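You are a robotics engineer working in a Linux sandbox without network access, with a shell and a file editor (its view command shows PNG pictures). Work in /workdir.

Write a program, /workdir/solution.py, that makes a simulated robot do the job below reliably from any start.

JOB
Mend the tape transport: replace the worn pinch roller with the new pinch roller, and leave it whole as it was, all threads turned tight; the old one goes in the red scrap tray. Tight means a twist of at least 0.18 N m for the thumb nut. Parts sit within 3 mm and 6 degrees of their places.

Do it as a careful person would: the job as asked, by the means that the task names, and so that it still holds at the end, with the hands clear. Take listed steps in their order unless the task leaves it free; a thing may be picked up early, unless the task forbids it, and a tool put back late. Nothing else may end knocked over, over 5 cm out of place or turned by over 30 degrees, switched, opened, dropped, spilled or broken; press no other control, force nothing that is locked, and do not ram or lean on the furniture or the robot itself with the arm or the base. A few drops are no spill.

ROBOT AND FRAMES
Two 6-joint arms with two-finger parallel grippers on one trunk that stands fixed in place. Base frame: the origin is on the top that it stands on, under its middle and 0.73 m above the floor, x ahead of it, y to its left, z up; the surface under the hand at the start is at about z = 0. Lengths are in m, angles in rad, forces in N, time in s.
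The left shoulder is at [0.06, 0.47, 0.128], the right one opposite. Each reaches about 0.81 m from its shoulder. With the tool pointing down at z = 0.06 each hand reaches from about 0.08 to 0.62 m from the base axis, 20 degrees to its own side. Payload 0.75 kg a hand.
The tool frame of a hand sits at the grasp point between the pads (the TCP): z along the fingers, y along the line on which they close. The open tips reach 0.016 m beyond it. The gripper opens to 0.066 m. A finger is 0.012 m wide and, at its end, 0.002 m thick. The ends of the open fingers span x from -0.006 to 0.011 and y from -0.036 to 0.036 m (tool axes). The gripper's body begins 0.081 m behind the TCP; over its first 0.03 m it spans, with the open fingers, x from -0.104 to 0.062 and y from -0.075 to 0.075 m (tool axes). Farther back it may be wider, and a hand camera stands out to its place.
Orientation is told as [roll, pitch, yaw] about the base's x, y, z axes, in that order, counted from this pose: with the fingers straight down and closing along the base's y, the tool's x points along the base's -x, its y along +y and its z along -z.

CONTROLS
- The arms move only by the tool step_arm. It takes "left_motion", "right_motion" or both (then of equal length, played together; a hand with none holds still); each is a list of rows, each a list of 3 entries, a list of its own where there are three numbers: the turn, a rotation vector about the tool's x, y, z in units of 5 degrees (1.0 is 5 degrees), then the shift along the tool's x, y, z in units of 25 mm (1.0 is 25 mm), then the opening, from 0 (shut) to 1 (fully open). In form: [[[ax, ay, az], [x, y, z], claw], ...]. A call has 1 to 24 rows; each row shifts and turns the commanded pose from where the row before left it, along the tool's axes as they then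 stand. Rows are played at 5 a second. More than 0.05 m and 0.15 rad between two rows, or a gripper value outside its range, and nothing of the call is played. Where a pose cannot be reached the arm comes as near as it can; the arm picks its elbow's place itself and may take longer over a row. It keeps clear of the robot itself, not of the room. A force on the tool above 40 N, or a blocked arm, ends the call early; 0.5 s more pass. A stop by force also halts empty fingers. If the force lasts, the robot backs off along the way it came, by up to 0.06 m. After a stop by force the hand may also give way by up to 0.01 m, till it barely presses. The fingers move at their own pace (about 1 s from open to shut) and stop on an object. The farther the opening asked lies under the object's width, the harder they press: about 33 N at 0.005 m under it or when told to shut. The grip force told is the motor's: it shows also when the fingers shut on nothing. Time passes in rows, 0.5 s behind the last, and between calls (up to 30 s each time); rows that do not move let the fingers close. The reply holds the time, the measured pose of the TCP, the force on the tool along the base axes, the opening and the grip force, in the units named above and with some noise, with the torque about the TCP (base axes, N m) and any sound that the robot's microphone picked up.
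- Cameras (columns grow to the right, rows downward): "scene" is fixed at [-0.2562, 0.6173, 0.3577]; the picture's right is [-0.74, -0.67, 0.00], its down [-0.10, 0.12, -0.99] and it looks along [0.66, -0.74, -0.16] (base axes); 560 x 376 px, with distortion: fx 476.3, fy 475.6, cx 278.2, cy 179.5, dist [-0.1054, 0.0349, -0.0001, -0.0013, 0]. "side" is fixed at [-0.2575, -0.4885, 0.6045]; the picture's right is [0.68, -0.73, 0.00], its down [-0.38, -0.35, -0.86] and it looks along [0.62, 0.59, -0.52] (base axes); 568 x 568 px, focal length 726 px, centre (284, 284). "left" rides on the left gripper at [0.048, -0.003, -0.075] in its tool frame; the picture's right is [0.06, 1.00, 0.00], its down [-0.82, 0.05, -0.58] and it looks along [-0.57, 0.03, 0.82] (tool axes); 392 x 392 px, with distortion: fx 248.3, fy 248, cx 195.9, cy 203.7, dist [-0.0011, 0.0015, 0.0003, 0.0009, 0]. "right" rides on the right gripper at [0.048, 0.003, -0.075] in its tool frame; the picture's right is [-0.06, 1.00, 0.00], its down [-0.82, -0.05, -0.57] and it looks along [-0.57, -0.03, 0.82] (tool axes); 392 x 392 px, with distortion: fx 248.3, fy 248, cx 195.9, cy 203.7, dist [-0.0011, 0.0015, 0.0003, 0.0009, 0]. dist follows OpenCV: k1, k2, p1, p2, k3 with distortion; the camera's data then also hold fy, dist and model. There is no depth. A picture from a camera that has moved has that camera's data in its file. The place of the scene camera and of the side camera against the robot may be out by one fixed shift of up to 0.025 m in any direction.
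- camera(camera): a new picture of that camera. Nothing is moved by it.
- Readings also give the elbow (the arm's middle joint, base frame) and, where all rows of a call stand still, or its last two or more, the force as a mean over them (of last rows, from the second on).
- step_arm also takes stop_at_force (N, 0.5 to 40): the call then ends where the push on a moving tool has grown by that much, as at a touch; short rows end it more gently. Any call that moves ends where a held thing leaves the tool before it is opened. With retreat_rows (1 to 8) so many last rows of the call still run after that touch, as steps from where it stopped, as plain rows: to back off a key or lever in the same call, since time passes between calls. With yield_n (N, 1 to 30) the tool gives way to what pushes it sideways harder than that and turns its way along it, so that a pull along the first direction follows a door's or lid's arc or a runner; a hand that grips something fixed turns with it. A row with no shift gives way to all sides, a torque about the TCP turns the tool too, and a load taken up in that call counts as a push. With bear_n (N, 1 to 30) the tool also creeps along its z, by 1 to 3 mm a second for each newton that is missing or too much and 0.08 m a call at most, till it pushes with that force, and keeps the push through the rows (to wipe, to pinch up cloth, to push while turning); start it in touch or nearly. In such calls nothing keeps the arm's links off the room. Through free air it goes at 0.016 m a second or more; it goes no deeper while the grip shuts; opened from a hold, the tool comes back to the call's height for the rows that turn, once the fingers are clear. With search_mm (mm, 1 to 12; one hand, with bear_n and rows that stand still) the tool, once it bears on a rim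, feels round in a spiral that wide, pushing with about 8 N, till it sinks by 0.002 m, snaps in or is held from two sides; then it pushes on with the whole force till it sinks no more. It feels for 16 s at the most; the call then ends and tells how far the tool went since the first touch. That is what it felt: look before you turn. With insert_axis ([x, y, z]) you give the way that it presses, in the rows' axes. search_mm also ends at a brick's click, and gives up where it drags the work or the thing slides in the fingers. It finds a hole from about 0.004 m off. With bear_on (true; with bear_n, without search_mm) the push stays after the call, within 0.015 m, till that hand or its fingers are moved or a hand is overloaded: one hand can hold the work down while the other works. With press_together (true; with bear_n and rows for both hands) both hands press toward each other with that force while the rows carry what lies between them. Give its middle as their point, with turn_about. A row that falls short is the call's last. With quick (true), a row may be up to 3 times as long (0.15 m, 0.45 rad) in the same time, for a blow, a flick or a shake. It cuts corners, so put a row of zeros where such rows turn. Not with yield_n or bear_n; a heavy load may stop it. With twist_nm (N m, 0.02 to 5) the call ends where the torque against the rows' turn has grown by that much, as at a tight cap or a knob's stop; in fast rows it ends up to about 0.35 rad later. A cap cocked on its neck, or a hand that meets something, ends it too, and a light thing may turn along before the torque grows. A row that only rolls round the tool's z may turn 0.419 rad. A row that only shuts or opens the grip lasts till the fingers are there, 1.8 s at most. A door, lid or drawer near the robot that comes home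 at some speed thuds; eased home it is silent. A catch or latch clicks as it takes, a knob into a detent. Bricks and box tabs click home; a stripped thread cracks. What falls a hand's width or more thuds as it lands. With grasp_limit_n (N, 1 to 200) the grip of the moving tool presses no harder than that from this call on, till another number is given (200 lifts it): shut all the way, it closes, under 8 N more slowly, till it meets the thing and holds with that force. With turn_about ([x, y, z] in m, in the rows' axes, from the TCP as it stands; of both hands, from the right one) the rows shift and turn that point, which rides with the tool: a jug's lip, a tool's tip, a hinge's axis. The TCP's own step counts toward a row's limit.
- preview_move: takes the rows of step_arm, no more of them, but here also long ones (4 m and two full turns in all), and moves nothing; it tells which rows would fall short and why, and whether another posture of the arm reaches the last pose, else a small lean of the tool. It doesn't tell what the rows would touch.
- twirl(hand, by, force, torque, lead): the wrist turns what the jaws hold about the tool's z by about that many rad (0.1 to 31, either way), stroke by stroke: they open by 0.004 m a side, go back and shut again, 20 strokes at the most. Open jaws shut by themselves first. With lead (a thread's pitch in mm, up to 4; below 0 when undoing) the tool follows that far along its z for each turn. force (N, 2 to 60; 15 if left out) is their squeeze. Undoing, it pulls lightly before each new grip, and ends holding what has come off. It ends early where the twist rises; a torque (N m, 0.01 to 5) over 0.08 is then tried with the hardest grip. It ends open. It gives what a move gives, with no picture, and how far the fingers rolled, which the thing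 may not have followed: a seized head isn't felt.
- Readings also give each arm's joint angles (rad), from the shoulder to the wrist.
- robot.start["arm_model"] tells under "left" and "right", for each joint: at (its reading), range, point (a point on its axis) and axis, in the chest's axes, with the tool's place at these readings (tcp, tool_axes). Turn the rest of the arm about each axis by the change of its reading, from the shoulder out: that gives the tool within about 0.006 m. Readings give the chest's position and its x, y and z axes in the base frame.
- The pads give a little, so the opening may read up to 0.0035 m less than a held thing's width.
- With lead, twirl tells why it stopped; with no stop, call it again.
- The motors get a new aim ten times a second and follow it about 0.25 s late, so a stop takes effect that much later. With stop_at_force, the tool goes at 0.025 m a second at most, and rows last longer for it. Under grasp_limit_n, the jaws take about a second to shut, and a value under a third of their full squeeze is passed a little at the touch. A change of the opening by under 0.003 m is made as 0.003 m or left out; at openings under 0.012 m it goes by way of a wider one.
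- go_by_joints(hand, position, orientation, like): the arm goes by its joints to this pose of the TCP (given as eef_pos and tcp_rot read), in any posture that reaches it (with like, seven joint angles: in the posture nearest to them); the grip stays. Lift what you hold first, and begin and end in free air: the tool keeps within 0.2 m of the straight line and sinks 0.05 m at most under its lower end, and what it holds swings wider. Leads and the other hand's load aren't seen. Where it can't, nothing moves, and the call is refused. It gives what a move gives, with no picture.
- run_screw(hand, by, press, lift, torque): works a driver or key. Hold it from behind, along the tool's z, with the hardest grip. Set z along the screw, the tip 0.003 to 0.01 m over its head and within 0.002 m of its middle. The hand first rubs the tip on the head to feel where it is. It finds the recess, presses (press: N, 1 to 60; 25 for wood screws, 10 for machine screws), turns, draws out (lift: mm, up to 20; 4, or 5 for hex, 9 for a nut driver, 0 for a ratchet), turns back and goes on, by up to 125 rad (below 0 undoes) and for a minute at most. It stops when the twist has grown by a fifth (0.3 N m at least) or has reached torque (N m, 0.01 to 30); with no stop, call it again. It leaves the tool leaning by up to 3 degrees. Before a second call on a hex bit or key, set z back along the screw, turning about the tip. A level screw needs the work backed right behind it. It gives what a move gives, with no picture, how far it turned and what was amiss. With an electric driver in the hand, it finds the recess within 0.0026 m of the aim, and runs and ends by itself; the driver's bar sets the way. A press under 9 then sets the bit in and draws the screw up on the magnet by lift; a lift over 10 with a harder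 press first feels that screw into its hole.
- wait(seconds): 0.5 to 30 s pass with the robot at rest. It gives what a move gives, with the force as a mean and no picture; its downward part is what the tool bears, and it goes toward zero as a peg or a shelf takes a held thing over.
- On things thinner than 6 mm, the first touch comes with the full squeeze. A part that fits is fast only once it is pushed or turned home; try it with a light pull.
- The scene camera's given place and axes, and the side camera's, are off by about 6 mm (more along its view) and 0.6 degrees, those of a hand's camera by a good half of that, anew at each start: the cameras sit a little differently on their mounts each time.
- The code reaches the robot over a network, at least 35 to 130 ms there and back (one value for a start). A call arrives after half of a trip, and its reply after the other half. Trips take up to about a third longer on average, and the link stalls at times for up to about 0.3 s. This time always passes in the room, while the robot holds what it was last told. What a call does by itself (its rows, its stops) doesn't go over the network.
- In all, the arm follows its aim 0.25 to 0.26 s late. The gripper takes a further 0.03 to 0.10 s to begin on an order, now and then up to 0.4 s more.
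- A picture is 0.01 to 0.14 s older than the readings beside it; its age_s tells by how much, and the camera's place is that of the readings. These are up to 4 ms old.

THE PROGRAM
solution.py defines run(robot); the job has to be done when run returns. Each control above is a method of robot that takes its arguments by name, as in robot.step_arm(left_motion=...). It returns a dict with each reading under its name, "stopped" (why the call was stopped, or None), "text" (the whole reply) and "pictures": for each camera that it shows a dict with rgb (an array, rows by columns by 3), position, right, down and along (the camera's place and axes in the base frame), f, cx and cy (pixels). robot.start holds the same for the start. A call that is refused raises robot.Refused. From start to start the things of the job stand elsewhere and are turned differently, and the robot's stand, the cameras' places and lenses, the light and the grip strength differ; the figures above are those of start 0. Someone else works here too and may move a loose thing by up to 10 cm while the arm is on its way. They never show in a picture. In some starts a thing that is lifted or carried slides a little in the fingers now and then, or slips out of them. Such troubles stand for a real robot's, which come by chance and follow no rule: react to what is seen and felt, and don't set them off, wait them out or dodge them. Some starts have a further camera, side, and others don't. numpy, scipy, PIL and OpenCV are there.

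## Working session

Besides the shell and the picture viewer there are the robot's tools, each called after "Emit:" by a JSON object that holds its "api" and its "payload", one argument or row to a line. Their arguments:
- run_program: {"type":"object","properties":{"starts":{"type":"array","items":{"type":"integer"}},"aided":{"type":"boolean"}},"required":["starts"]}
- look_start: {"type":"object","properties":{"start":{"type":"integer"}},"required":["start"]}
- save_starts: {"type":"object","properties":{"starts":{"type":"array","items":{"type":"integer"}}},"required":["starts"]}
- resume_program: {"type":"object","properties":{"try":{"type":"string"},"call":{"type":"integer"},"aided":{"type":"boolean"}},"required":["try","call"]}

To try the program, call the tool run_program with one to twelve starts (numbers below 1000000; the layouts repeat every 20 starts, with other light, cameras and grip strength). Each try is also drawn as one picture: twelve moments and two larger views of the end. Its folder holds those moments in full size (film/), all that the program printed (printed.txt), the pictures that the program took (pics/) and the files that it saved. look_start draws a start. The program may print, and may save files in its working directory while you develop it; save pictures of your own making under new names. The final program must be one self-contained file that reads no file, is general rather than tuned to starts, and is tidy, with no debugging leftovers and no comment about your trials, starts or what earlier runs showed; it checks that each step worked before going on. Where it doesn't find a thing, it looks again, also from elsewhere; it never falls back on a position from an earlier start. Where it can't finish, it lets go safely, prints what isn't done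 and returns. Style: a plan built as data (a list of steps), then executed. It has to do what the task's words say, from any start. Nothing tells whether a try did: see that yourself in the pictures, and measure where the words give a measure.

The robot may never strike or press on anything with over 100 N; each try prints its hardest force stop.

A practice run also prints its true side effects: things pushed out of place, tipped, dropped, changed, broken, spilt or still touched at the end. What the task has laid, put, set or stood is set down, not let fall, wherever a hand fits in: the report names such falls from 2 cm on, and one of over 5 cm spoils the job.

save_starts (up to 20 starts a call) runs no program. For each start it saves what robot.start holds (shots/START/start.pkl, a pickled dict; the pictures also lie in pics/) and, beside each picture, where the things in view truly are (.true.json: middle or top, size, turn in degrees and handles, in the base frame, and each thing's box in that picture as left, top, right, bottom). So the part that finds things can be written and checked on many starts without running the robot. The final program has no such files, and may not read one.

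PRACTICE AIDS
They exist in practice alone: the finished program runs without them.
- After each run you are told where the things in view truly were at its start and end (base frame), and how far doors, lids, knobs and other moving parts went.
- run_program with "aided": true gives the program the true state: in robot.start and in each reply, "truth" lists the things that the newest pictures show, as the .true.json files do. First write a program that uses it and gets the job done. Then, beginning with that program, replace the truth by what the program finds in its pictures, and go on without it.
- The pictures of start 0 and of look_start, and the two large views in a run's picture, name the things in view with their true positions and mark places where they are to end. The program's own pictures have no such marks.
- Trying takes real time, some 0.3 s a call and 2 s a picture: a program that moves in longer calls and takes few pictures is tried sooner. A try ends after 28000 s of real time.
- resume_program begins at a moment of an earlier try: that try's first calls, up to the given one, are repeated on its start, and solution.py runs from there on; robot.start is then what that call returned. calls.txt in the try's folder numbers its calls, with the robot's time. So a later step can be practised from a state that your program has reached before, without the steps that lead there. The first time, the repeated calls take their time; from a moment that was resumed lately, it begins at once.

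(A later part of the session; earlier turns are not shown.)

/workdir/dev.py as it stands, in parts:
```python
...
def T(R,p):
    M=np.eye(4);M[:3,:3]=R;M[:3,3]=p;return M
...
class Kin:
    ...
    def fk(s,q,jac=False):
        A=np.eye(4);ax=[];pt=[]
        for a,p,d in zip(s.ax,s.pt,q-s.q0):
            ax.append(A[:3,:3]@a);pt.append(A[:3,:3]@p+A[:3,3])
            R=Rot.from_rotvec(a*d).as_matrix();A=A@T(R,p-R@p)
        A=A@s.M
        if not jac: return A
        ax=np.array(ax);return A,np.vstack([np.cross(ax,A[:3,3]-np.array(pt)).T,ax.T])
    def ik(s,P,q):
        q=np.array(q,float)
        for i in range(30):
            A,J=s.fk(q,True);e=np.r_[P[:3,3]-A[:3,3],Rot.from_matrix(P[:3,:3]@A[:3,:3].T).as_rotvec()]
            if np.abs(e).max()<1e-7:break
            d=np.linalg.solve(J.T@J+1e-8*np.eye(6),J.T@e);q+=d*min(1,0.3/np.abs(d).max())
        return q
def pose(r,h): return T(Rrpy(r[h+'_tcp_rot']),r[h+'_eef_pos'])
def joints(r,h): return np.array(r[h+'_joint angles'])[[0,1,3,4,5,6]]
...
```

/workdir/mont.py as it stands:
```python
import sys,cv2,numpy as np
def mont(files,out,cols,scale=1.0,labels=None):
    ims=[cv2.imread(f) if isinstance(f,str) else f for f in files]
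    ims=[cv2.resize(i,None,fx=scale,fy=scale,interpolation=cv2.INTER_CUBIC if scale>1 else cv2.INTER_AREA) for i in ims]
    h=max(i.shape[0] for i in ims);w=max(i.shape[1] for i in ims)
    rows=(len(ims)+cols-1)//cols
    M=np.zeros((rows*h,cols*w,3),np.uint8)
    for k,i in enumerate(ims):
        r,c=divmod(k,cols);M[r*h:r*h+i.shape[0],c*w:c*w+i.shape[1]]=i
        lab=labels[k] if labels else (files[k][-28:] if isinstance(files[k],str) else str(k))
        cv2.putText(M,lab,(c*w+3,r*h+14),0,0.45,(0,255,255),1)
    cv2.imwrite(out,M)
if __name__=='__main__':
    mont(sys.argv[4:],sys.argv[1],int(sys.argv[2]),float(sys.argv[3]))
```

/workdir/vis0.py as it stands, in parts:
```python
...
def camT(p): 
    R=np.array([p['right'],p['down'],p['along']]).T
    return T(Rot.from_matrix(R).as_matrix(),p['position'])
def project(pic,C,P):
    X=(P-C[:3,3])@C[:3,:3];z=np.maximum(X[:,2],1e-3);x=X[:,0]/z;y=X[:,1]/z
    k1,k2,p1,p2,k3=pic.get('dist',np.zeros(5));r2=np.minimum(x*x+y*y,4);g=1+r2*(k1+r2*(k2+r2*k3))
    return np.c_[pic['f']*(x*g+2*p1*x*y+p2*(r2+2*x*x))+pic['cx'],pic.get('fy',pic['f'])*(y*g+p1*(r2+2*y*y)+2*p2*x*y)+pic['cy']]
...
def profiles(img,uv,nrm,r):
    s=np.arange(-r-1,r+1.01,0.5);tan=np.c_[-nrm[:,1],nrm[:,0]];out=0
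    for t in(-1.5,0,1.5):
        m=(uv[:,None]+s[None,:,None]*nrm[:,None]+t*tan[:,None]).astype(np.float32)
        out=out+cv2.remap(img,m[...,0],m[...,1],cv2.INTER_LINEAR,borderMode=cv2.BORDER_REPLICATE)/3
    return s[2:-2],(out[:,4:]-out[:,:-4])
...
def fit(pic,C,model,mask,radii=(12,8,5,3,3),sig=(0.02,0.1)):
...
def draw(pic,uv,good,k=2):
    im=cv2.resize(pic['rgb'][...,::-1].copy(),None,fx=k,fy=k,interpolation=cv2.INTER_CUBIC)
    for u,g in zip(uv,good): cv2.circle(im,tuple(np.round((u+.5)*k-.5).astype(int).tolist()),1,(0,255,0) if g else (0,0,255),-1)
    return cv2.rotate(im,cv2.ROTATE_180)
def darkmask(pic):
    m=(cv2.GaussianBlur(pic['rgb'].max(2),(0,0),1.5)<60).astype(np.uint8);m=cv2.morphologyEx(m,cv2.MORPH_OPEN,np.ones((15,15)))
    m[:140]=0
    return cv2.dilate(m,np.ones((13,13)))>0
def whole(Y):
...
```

View /workdir/v/a.png

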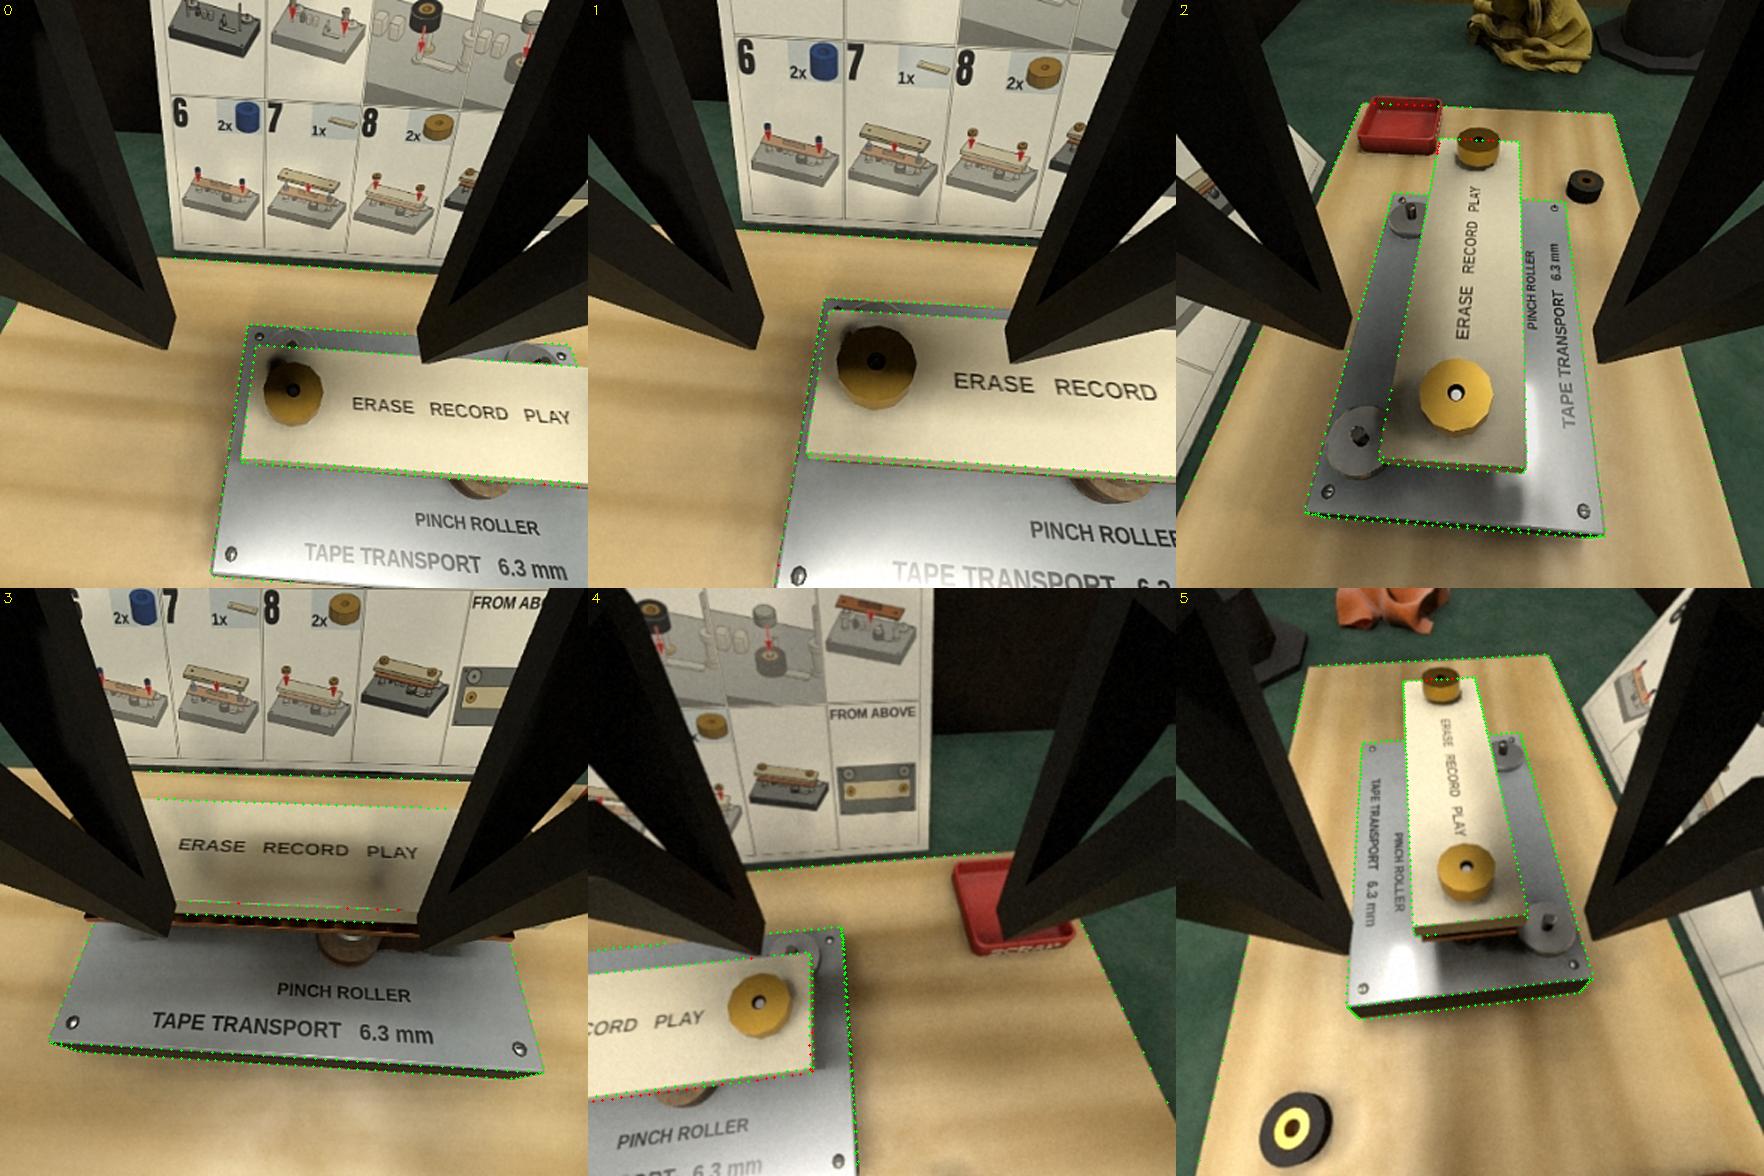

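```bash
cd /workdir; stat -c '%y %n' solution.py runs/004_start{0,1}/{solution.py,log.pkl,film.png}; cat > an3.py <<'E'
from dev import *
from scipy.optimize import least_squares
import sys
np.set_printoptions(precision=1,suppress=True,linewidth=200)
for run in sys.argv[1:]:
  L=pickle.load(open(run+'/log.pkl','rb'));S=L[0][2]
  for h in('left','right'):
    K=Kin(S,h);qp=joints(S,h);D=[]
    for n,a,r,C in L[1:]:
        if n=='camera' or (n=='step_arm' and h+'_motion' not in a): continue
        q=K.ik(pose(r,h),joints(r,h));qc=K.ik(C[h],q);A,J=K.fk(q,True)
        if n=='step_arm': D.append((q,q-qp,qc-q,np.linalg.inv(J),A,len(a[h+'_motion']),np.array(r[h+'_contact_force']),J))
        qp=q
    def feats(q):
        # horizontal levers
        A,J=K.fk(q,True);return np.abs(J[2,1]),np.abs(J[2,2])
    F=np.array([feats(d[0]) for d in D]);dq=np.array([d[1] for d in D]);err=np.array([d[2] for d in D]);Ji=np.array([d[3] for d in D])
    mv=(np.abs(dq)>0.004)&(np.array([d[5] for d in D])<4)[:,None]
    def res(x):
        e=err+Ji[:,:,:3]@x[:3]-x[3:9]-np.sign(dq)*x[9:15]
        e[:,1]-=x[15]*(F[:,0]-0.45)+x[17]*(F[:,0]-0.45)*np.sign(dq[:,1]);e[:,2]-=x[16]*(F[:,1]-0.25)
        return e
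    s=least_squares(lambda x:np.r_[res(x)[mv]*1e3,x[:3]*300,x[15:]*10,x[3:15]],np.zeros(18),loss='soft_l1');x=s.x;e=res(x)
    print(run,h,'off',x[:3]*1e3,'mid',x[3:9]*1e3,'band',x[9:15]*1e3,'slope',x[15:]*1e3,'rms',np.array([np.std(e[mv[:,j],j]) for j in range(6)])*1e3,mv.sum(0))
    f=np.array([d[7][:3,:3].T@d[6] for d in D]);E=err+Ji[:,:,:3]@x[:3]
    for j in range(3):
        A=np.c_[f[:,j],np.ones(len(f)),F-[.45,.25]];c=np.linalg.lstsq(A,E[:,j],rcond=None)[0];print('   force->err',j,c*1e3,np.std(A@c-E[:,j])*1e3)
E
python3 an3.py runs/004_start{0,1} 2>/dev/null
```

```text
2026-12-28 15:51:21.705421540 +0000 solution.py
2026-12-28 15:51:49.683418600 +0000 runs/004_start0/solution.py
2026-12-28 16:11:10.949636572 +0000 runs/004_start0/log.pkl
1970-01-01 00:00:00.000000000 +0000 runs/004_start0/film.png
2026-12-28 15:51:51.071095788 +0000 runs/004_start1/solution.py
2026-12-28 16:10:25.957634421 +0000 runs/004_start1/log.pkl
1970-01-01 00:00:00.000000000 +0000 runs/004_start1/film.png
runs/004_start0 left off [-1.9 -0.2 -1. ] mid [  3.3 -18.2  10.2   1.6 -12.8   0.3] band [ 3.6 19.7  8.3  4.6  4.7  4.7] slope [-43.5 -23.5  32.1] rms [2.9 3.2 4.2 2.  4.6 4.3] [44 25 59 22 48 44]
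   force->err 0 [ -8.6   4.5  -6.7 -40.3] 2.9917765565277508
   force->err 1 [   3.4 -109.7   -4.1 2071.7] 10.180759950615464
   force->err 2 [ -1.9   3.6  41.  190.3] 5.088019987368879
runs/004_start0 right off [10.3 -4.  -6.1] mid [-21.4   0.3  -3.3  -0.4 -22.8 -22.2] band [ 2.8 20.1  7.2  4.2  3.9  4. ] slope [-86.7 191.8  31.4] rms [2.2 6.4 7.7 2.7 5.3 2.6] [28 35 72 24 62 29]
   force->err 0 [ -4.2 -24.9  66.8  -5.2] 2.9101022591265937
   force->err 1 [   4.   -59.2  -26.5 1259.3] 14.54687199782938
   force->err 2 [ -1.7  -9.5 -13.1 350.3] 7.2887130137740845
runs/004_start1 left off [-0.2  2.  -4.1] mid [ -3.2 -22.4   5.7   0.3 -18.4  -7.5] band [ 3.1 19.5 10.8  3.5  5.8  4. ] slope [-141.2  208.3    4. ] rms [2.  3.  5.4 2.2 5.3 3.4] [44 24 57 24 43 46]
   force->err 0 [  -8.2    1.6   12.6 -102.4] 2.792082191595928
   force->err 1 [   3.3 -104.7  -14.5 1971.6] 10.365433806476778
   force->err 2 [ -2.1  -2.6  99.8 555.5] 5.737017650863374
runs/004_start1 right off [-3.7 -1.9 10.4] mid [  4.3 -24.7 -14.4  -0.2  10.    5.4] band [ 4.2 20.6 11.1  5.2  4.7  4.4] slope [-39.  164.1  34. ] rms [2.7 6.8 5.7 2.2 4.4 3.4] [25 36 69 22 60 31]
   force->err 0 [ -4.7   8.3 -18.3 -80.4] 2.9982287148192395
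   force->err 1 [  4.3 -60.7 -12.1 778.5] 14.386009028507516
   force->err 2 [ -2.3 -30.4  43.2 462.3] 6.6365375105372415
```

```bash
cd /workdir; cat > an4.py <<'E'
from vis0 import *
from scipy.optimize import least_squares
import sys
np.set_printoptions(precision=1,suppress=True,linewidth=200)
def X(v): return T(Rot.from_rotvec(v[3:]).as_matrix(),v[:3])
for run in sys.argv[1:]:
  F=pickle.load(open(run+'/fits.pkl','rb'));S=pickle.load(open(run+'/log.pkl','rb'))[0][2]
  for h in('left','right'):
    K=Kin(S,h);D=[(K.ik(pose(r,h),joints(r,h)),np.linalg.inv(pose(r,h))@camT(pic),C,pic) for hh,r,pic,C,g in F if hh==h]
    M=D[0][1]
    print(h,'mount spread',np.std([d[1][:3,3] for d in D],0)*1e3,M[:3,3]*1e3,Rot.from_matrix(M[:3,:3]).as_rotvec())
    def pred(x,q): return K.fk(q+x[:6])@M@X(x[6:12])
    def res(x):
        o=[]
        for q,_,C,_ in D:
            P=pred(x,q);a=P@np.linalg.inv(M);b=C@np.linalg.inv(M);o.append(np.r_[(a[:3,3]-b[:3,3])*1e3,np.degrees(Rot.from_matrix(P[:3,:3]@C[:3,:3].T).as_rotvec())*4])
        return np.array(o)
    s=least_squares(lambda x:np.r_[res(x).ravel(),x[:6]/0.03*.5,x[6:9]/.003*.5,x[9:]/.006*.5],np.zeros(12),loss='cauchy');x=s.x
    print(run,h,'dq',x[:6]*1e3,'mount',x[6:]*1e3,'mad',np.median(np.abs(res(x)),0)*1.48)
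    o=[]
    for q,_,C,pic in D:
        P=pred(x,q);f=fit(pic,P,whole(0.09),darkmask(pic),(4,3,2),(0.001,0.004));a=P@np.linalg.inv(M);b=f[0]@np.linalg.inv(M)
        o.append(np.r_[(b[:3,3]-a[:3,3])*1e3,np.degrees(Rot.from_matrix(f[0][:3,:3]@P[:3,:3].T).as_rotvec())*4])
    print('   refit',np.std(o,0),np.abs(o).max(0))
E
python3 an4.py runs/004_start{0,1}
```

```text
left mount spread [0.2 0.3 0.2] [ 48.1  -2.5 -73.7] [-0.5 -0.5  1.5]
runs/004_start0 left dq [ 28.5  -7.4  21.5 -36.  -45.8  54.8] mount [ 0.9  2.2 -2.1  0.6  1.2 -0.8] mad [0.3 0.8 0.9 0.8 0.4 0.3]
   refit [0.5 0.7 1.  0.4 0.4 0.4] [1.4 1.6 1.9 0.8 1.2 1.3]
right mount spread [0.3 0.3 0.3] [ 47.5   3.5 -74.2] [-0.5 -0.5  1.6]
runs/004_start0 right dq [ 21.6 -11.1   3.2 -22.2 -22.9  21. ] mount [ 0.7 -0.8  9.3 -2.   0.3  1. ] mad [0.6 0.4 1.3 0.8 1.2 0.3]
   refit [0.5 0.6 0.6 0.6 0.6 0.5] [1.4 1.3 1.1 1.6 1.1 1.1]
left mount spread [0.3 0.2 0.2] [ 48.2  -3.3 -73.4] [-0.5 -0.5  1.5]
runs/004_start1 left dq [ -3.8 -10.    8.8  17.9 -11.7 -10.8] mount [0.5 0.  0.9 1.5 1.5 1.5] mad [0.4 0.6 0.7 0.3 0.3 0.9]
   refit [0.3 0.5 0.6 0.4 0.3 0.8] [0.6 1.1 1.5 0.9 0.5 2.1]
right mount spread [0.3 0.3 0.1] [ 48.    3.6 -74.1] [-0.5 -0.5  1.6]
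runs/004_start1 right dq [  4.2   8.5 -22.8 -18.8  27.6  51.4] mount [ 0.5  1.3 -2.6  3.1 -5.1 -1.7] mad [0.5 0.7 1.  0.5 0.6 1.3]
   refit [0.5 0.6 0.8 0.6 0.4 0.7] [1.  1.6 2.1 1.1 0.8 1.4]
```

```bash
cd /workdir
python3 - <<'E'
import cv2,numpy as np
from mont import mont
ims=[]
for f in('runs/002_start0/pics/047_left.png','runs/004_start1/pics/015_left.png','runs/004_start1/pics/177_right.png'):
    a=cv2.imread(f);a=(255*(a/255.)**0.55).astype(np.uint8)
    ims.append(np.hstack([a[130:230,40:140],a[130:230,250:350]]))
a=cv2.imread('shots/0/pics/000_side.png');a=(255*(a/255.)**0.5).astype(np.uint8)
b=cv2.imread('shots/6/pics/000_side.png');b=(255*(b/255.)**0.5).astype(np.uint8)
c=cv2.imread('shots/9/pics/000_side.png');c=(255*(c/255.)**0.5).astype(np.uint8)
ims+= [cv2.resize(a[0:220,100:540],(200,100),interpolation=cv2.INTER_AREA)]
L=[cv2.resize(i,None,fx=4,fy=4,interpolation=cv2.INTER_CUBIC) for i in ims[:3]]
L.append(cv2.resize(a[0:220,100:540],(800,400),interpolation=cv2.INTER_CUBIC));L.append(cv2.resize(b[0:200,120:520],(800,400),interpolation=cv2.INTER_CUBIC));L.append(cv2.resize(c[0:200,60:460],(800,400),interpolation=cv2.INTER_CUBIC))
mont(L,'v/a.png',2)
E
```

```text
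(no output)
```

View /workdir/v/a.png

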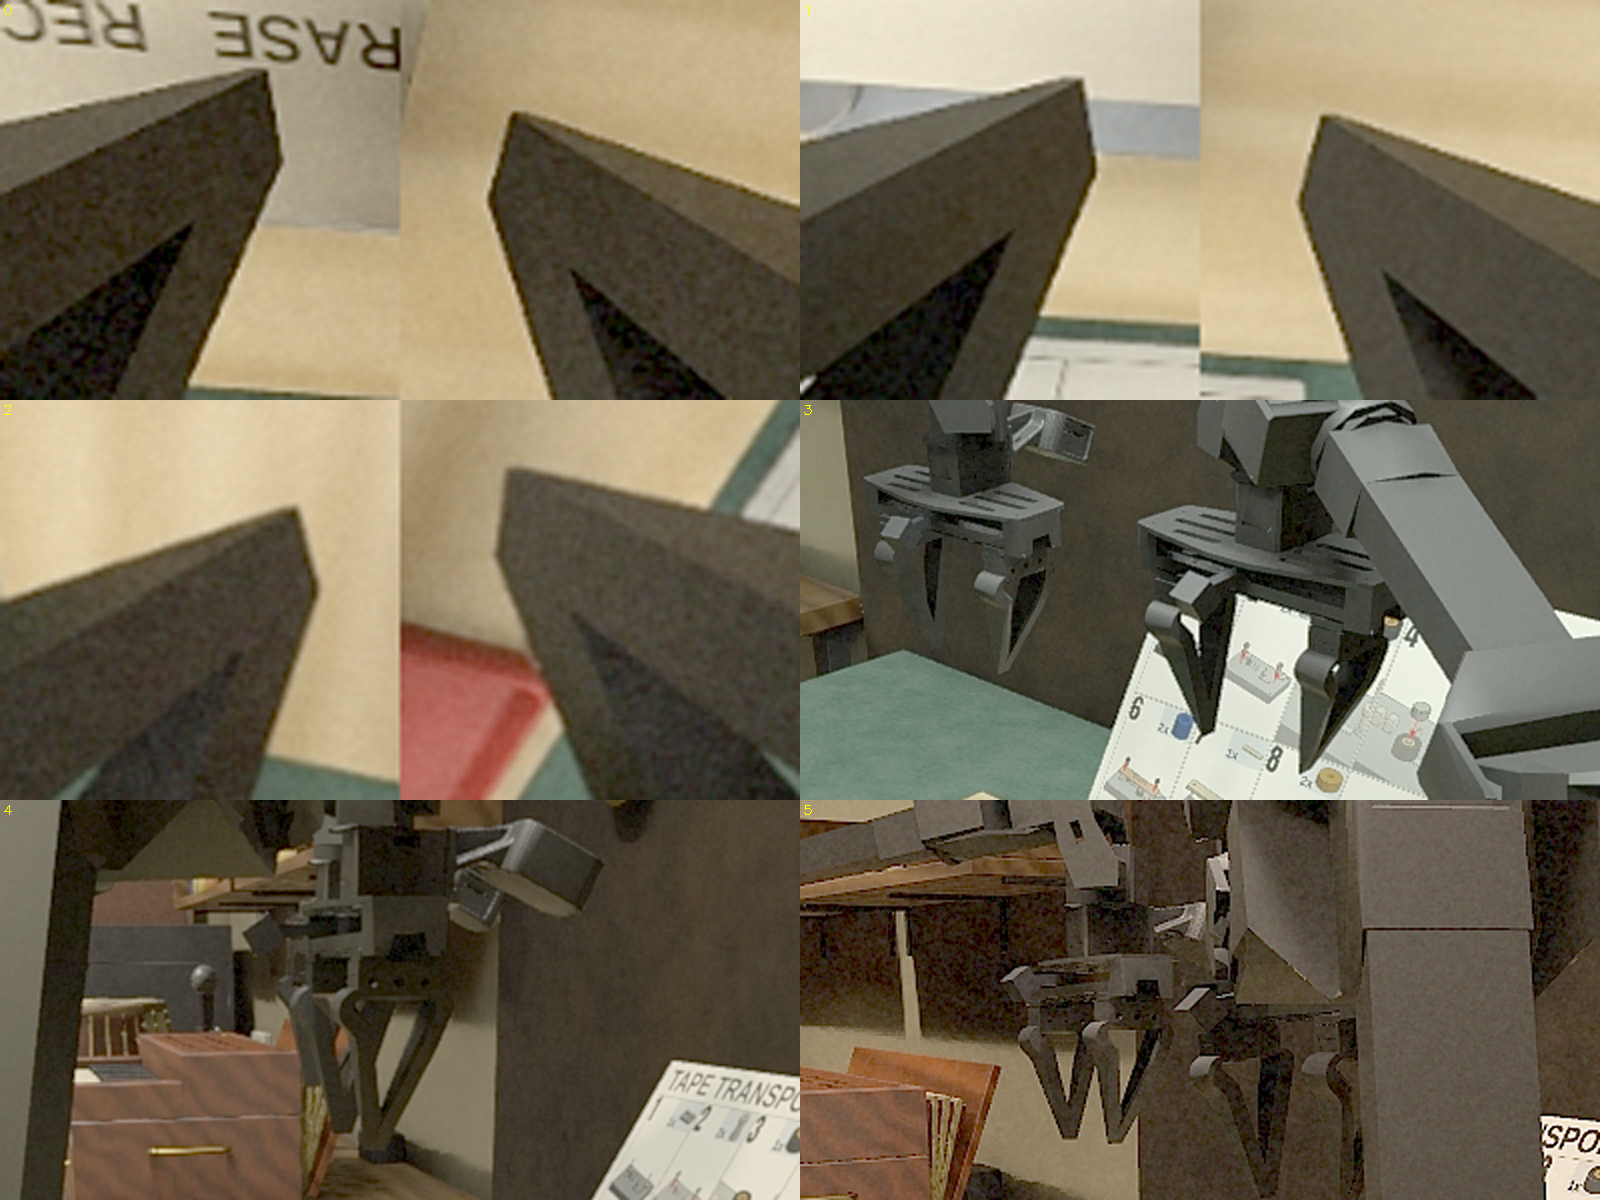

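```bash
cd /workdir; cat > an5.py <<'E'
from vis0 import *
from scipy.optimize import least_squares
from mont import mont
np.set_printoptions(precision=2,suppress=True,linewidth=200)
D=[]
for s in range(20):
    S=pickle.load(open(f'shots/{s}/start.pkl','rb'))
    for h in('left','right'): D.append((h,S['pictures'][h],np.linalg.inv(pose(S,h))@camT(S['pictures'][h]),S[h+'_gripper_width']))
print(np.array([[d[1]['f'],d[1]['cx'],d[1]['cy'],d[1]['rgb'].shape[0]] for d in D]).T[:,::4])
print(np.array([d[2][:3,3]*1e3 for d in D[::2]]).T)
print(np.array([np.degrees(Rot.from_matrix(D[0][2][:3,:3].T@d[2][:3,:3]).as_rotvec()) for d in D[::2]]).T)
def pts(th,w):
    xa,xb,z,fx,nx,t,ny=th[:7];P=[];Dn=[]
    for s in(-1,1):
        a=np.array([xa,s*w/2,z]);b=np.array([xb,s*w/2,z]);a2=a+[0,s*t,0]
        for p,d,l in((a,b-a,np.linspace(.2,.8,8)),(b,np.array([-fx,s*0.03,-1]),np.linspace(.002,.016,10)),(a2,np.array([nx,s*ny,-1]),np.linspace(.002,.012,10))):
            P.append(p+l[:,None]*d);Dn.append(np.tile(d/np.linalg.norm(d),(len(l),1)))
    return np.vstack(P),np.vstack(Dn)
th=np.array([0.006,-0.006,0.016,0.2,0.3,0.001,0.25]);sh=np.zeros((len(D),3))
def geom(i,th,d):
    h,pic,M,w=D[i];C=M.copy();C[:3,3]+=d;P,Dn=pts(th,w);uv=project(pic,C,P);t=project(pic,C,P+1e-4*Dn)-uv;t/=np.linalg.norm(t,axis=1)[:,None]
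    sg=np.r_[np.ones(18),-np.ones(10),-np.ones(18),np.ones(10)]
    return uv,np.c_[-t[:,1],t[:,0]]*sg[:,None]
for r in(16,10,6,4,3,3):
    meas=[]
    for i in range(len(D)):
        uv,n=geom(i,th,sh[i]);img=cv2.GaussianBlur(D[i][1]['rgb'].astype(np.float32),(0,0),0.7)
        s,g=profiles(img,uv,n,r);g=-g.mean(2);k=np.clip(g.argmax(1),1,len(s)-2);ar=np.arange(len(k));a,b,c=g[ar,k-1],g[ar,k],g[ar,k+1]
        o=s[k]+np.clip(0.25*(a-c)/np.minimum(a-2*b+c,-1e-6),-.5,.5);meas.append((uv+o[:,None]*n,n,b>20))
    def res(x):
        o=[]
        for i,(m,n,ok) in enumerate(meas): o.append(((geom(i,x[:7],x[7+3*i:10+3*i])[0]-m)*n).sum(1)[ok])
        return np.r_[np.concatenate(o),x[7:]/0.002*0.5,(x[6]-0.25)*100]
    f=least_squares(res,np.r_[th,sh.ravel()],loss='soft_l1',f_scale=r/6,x_scale=np.r_[[.001]*3,.1,.1,.001,.1,[.001]*sh.size],max_nfev=8);th=f.x[:7];sh=f.x[7:].reshape(-1,3)
    print(r,th*1e3,np.median(np.abs(f.fun)),np.mean([m[2].mean() for m in meas]))
print(sh.T*1e3,sh.std(0)*1e3,sh[::2].mean(0)*1e3,sh[1::2].mean(0)*1e3)
ims=[draw(D[i][1],geom(i,th,sh[i])[0],meas[i][2],2)[280:560] for i in(0,1,2,3,10,11)];mont(ims,'v/a.png',2)
E
time python3 an5.py
```

```text
[[248.3 248.3 248.3 248.3 248.3 248.3 248.3 248.3 248.3 248.3]
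 [195.9 195.9 195.9 195.9 195.9 195.9 195.9 195.9 195.9 195.9]
 [203.7 203.7 203.7 203.7 203.7 203.7 203.7 203.7 203.7 203.7]
 [392.  392.  392.  392.  392.  392.  392.  392.  392.  392. ]]
[[ 48.22  48.21  47.27  47.42  48.41  48.27  47.61  48.06  48.39  47.49  47.32  48.02  48.51  48.71  47.97  47.71  47.71  48.17  48.21  48.16]
 [ -2.93  -3.31  -2.99  -3.03  -3.44  -3.23  -3.45  -2.23  -2.48  -2.63  -2.46  -3.44  -3.78  -3.    -2.29  -2.73  -2.03  -3.44  -2.68  -2.58]
 [-74.19 -73.69 -73.7  -74.1  -73.4  -73.98 -74.11 -73.59 -73.93 -73.64 -73.7  -73.48 -73.79 -73.99 -74.09 -74.1  -73.59 -73.59 -73.68 -73.78]]
[[ 0.    0.08  0.09  0.1   0.08  0.02 -0.03 -0.04  0.07  0.03  0.06 -0.03  0.01  0.16  0.06  0.03 -0.04  0.1   0.05  0.04]
 [ 0.    0.06  0.03 -0.05 -0.06  0.    0.06 -0.01 -0.08 -0.06 -0.03 -0.1   0.05  0.05 -0.01  0.02  0.05 -0.03 -0.02  0.07]
 [ 0.   -0.05  0.14  0.14  0.01  0.14  0.08 -0.02  0.07  0.02  0.06  0.16  0.19  0.05  0.11  0.05  0.06  0.19  0.09  0.06]]
16 [  8.27  -1.41  15.15 240.02 259.43   4.3  252.4 ] 0.44060043541324745 0.8995535714285714
10 [  8.22  -1.19  16.31 225.31 246.38   3.99 249.14] 0.24258395917643605 0.9433035714285716
6 [  8.32  -0.94  16.37 226.53 251.29   4.15 250.98] 0.18684921861076026 0.9401785714285715
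4 [  8.46  -0.9   16.37 225.34 252.93   3.72 250.71] 0.1716884596812144 0.9383928571428573
3 [  8.58  -0.86  16.39 225.78 252.93   3.39 250.93] 0.16573985541070332 0.9352678571428573
3 [  8.6   -0.86  16.39 225.52 252.56   3.31 250.99] 0.16549439575848462 0.9366071428571427
[[-0.32 -4.66  0.29  1.35  3.63 -0.58 -1.21 -4.33 -5.81  3.79 -0.98  2.35 -1.79  0.44  3.82 -1.06 -1.91  1.98  0.69 -2.84  2.04  5.15 -3.27  0.65  4.62  5.64 -0.3  -1.93 -3.38 -2.05 -0.35 -1.75
  -3.6   3.6  -0.55 -1.21  2.87  2.45  0.74  1.4 ]
 [ 1.81  0.16  0.7   0.29  3.62  0.13  3.08  1.55  0.14 -1.96  0.97 -0.4   0.33 -1.77  0.47  0.61 -0.   -1.58 -0.68  1.67 -2.18  1.78  3.58 -0.4   2.97 -4.63  1.13 -2.08 -0.51  3.08  1.58  2.97
  -0.56  1.76  0.85  0.02  2.05  1.01  5.25 -0.35]
 [ 0.86  2.91 -0.09 -3.94  4.48  0.13  6.9   1.34  0.2  -4.22 -4.99 -3.96  2.87  2.32  0.63  4.26  2.52  2.47 -4.09 -0.61 -0.63 -1.59  3.28 -1.44 -2.1  -5.9   0.02 -0.57  1.38 -1.31 -2.98  3.69
   3.4  -1.19  2.28 -0.87 -3.29 -2.58  3.46 -2.03]] [2.78 1.88 2.95] [-0.24  1.23  0.71] [ 0.42  0.09 -0.65]
real	0m28.598s
user	0m31.916s
sys	0m0.164s
```

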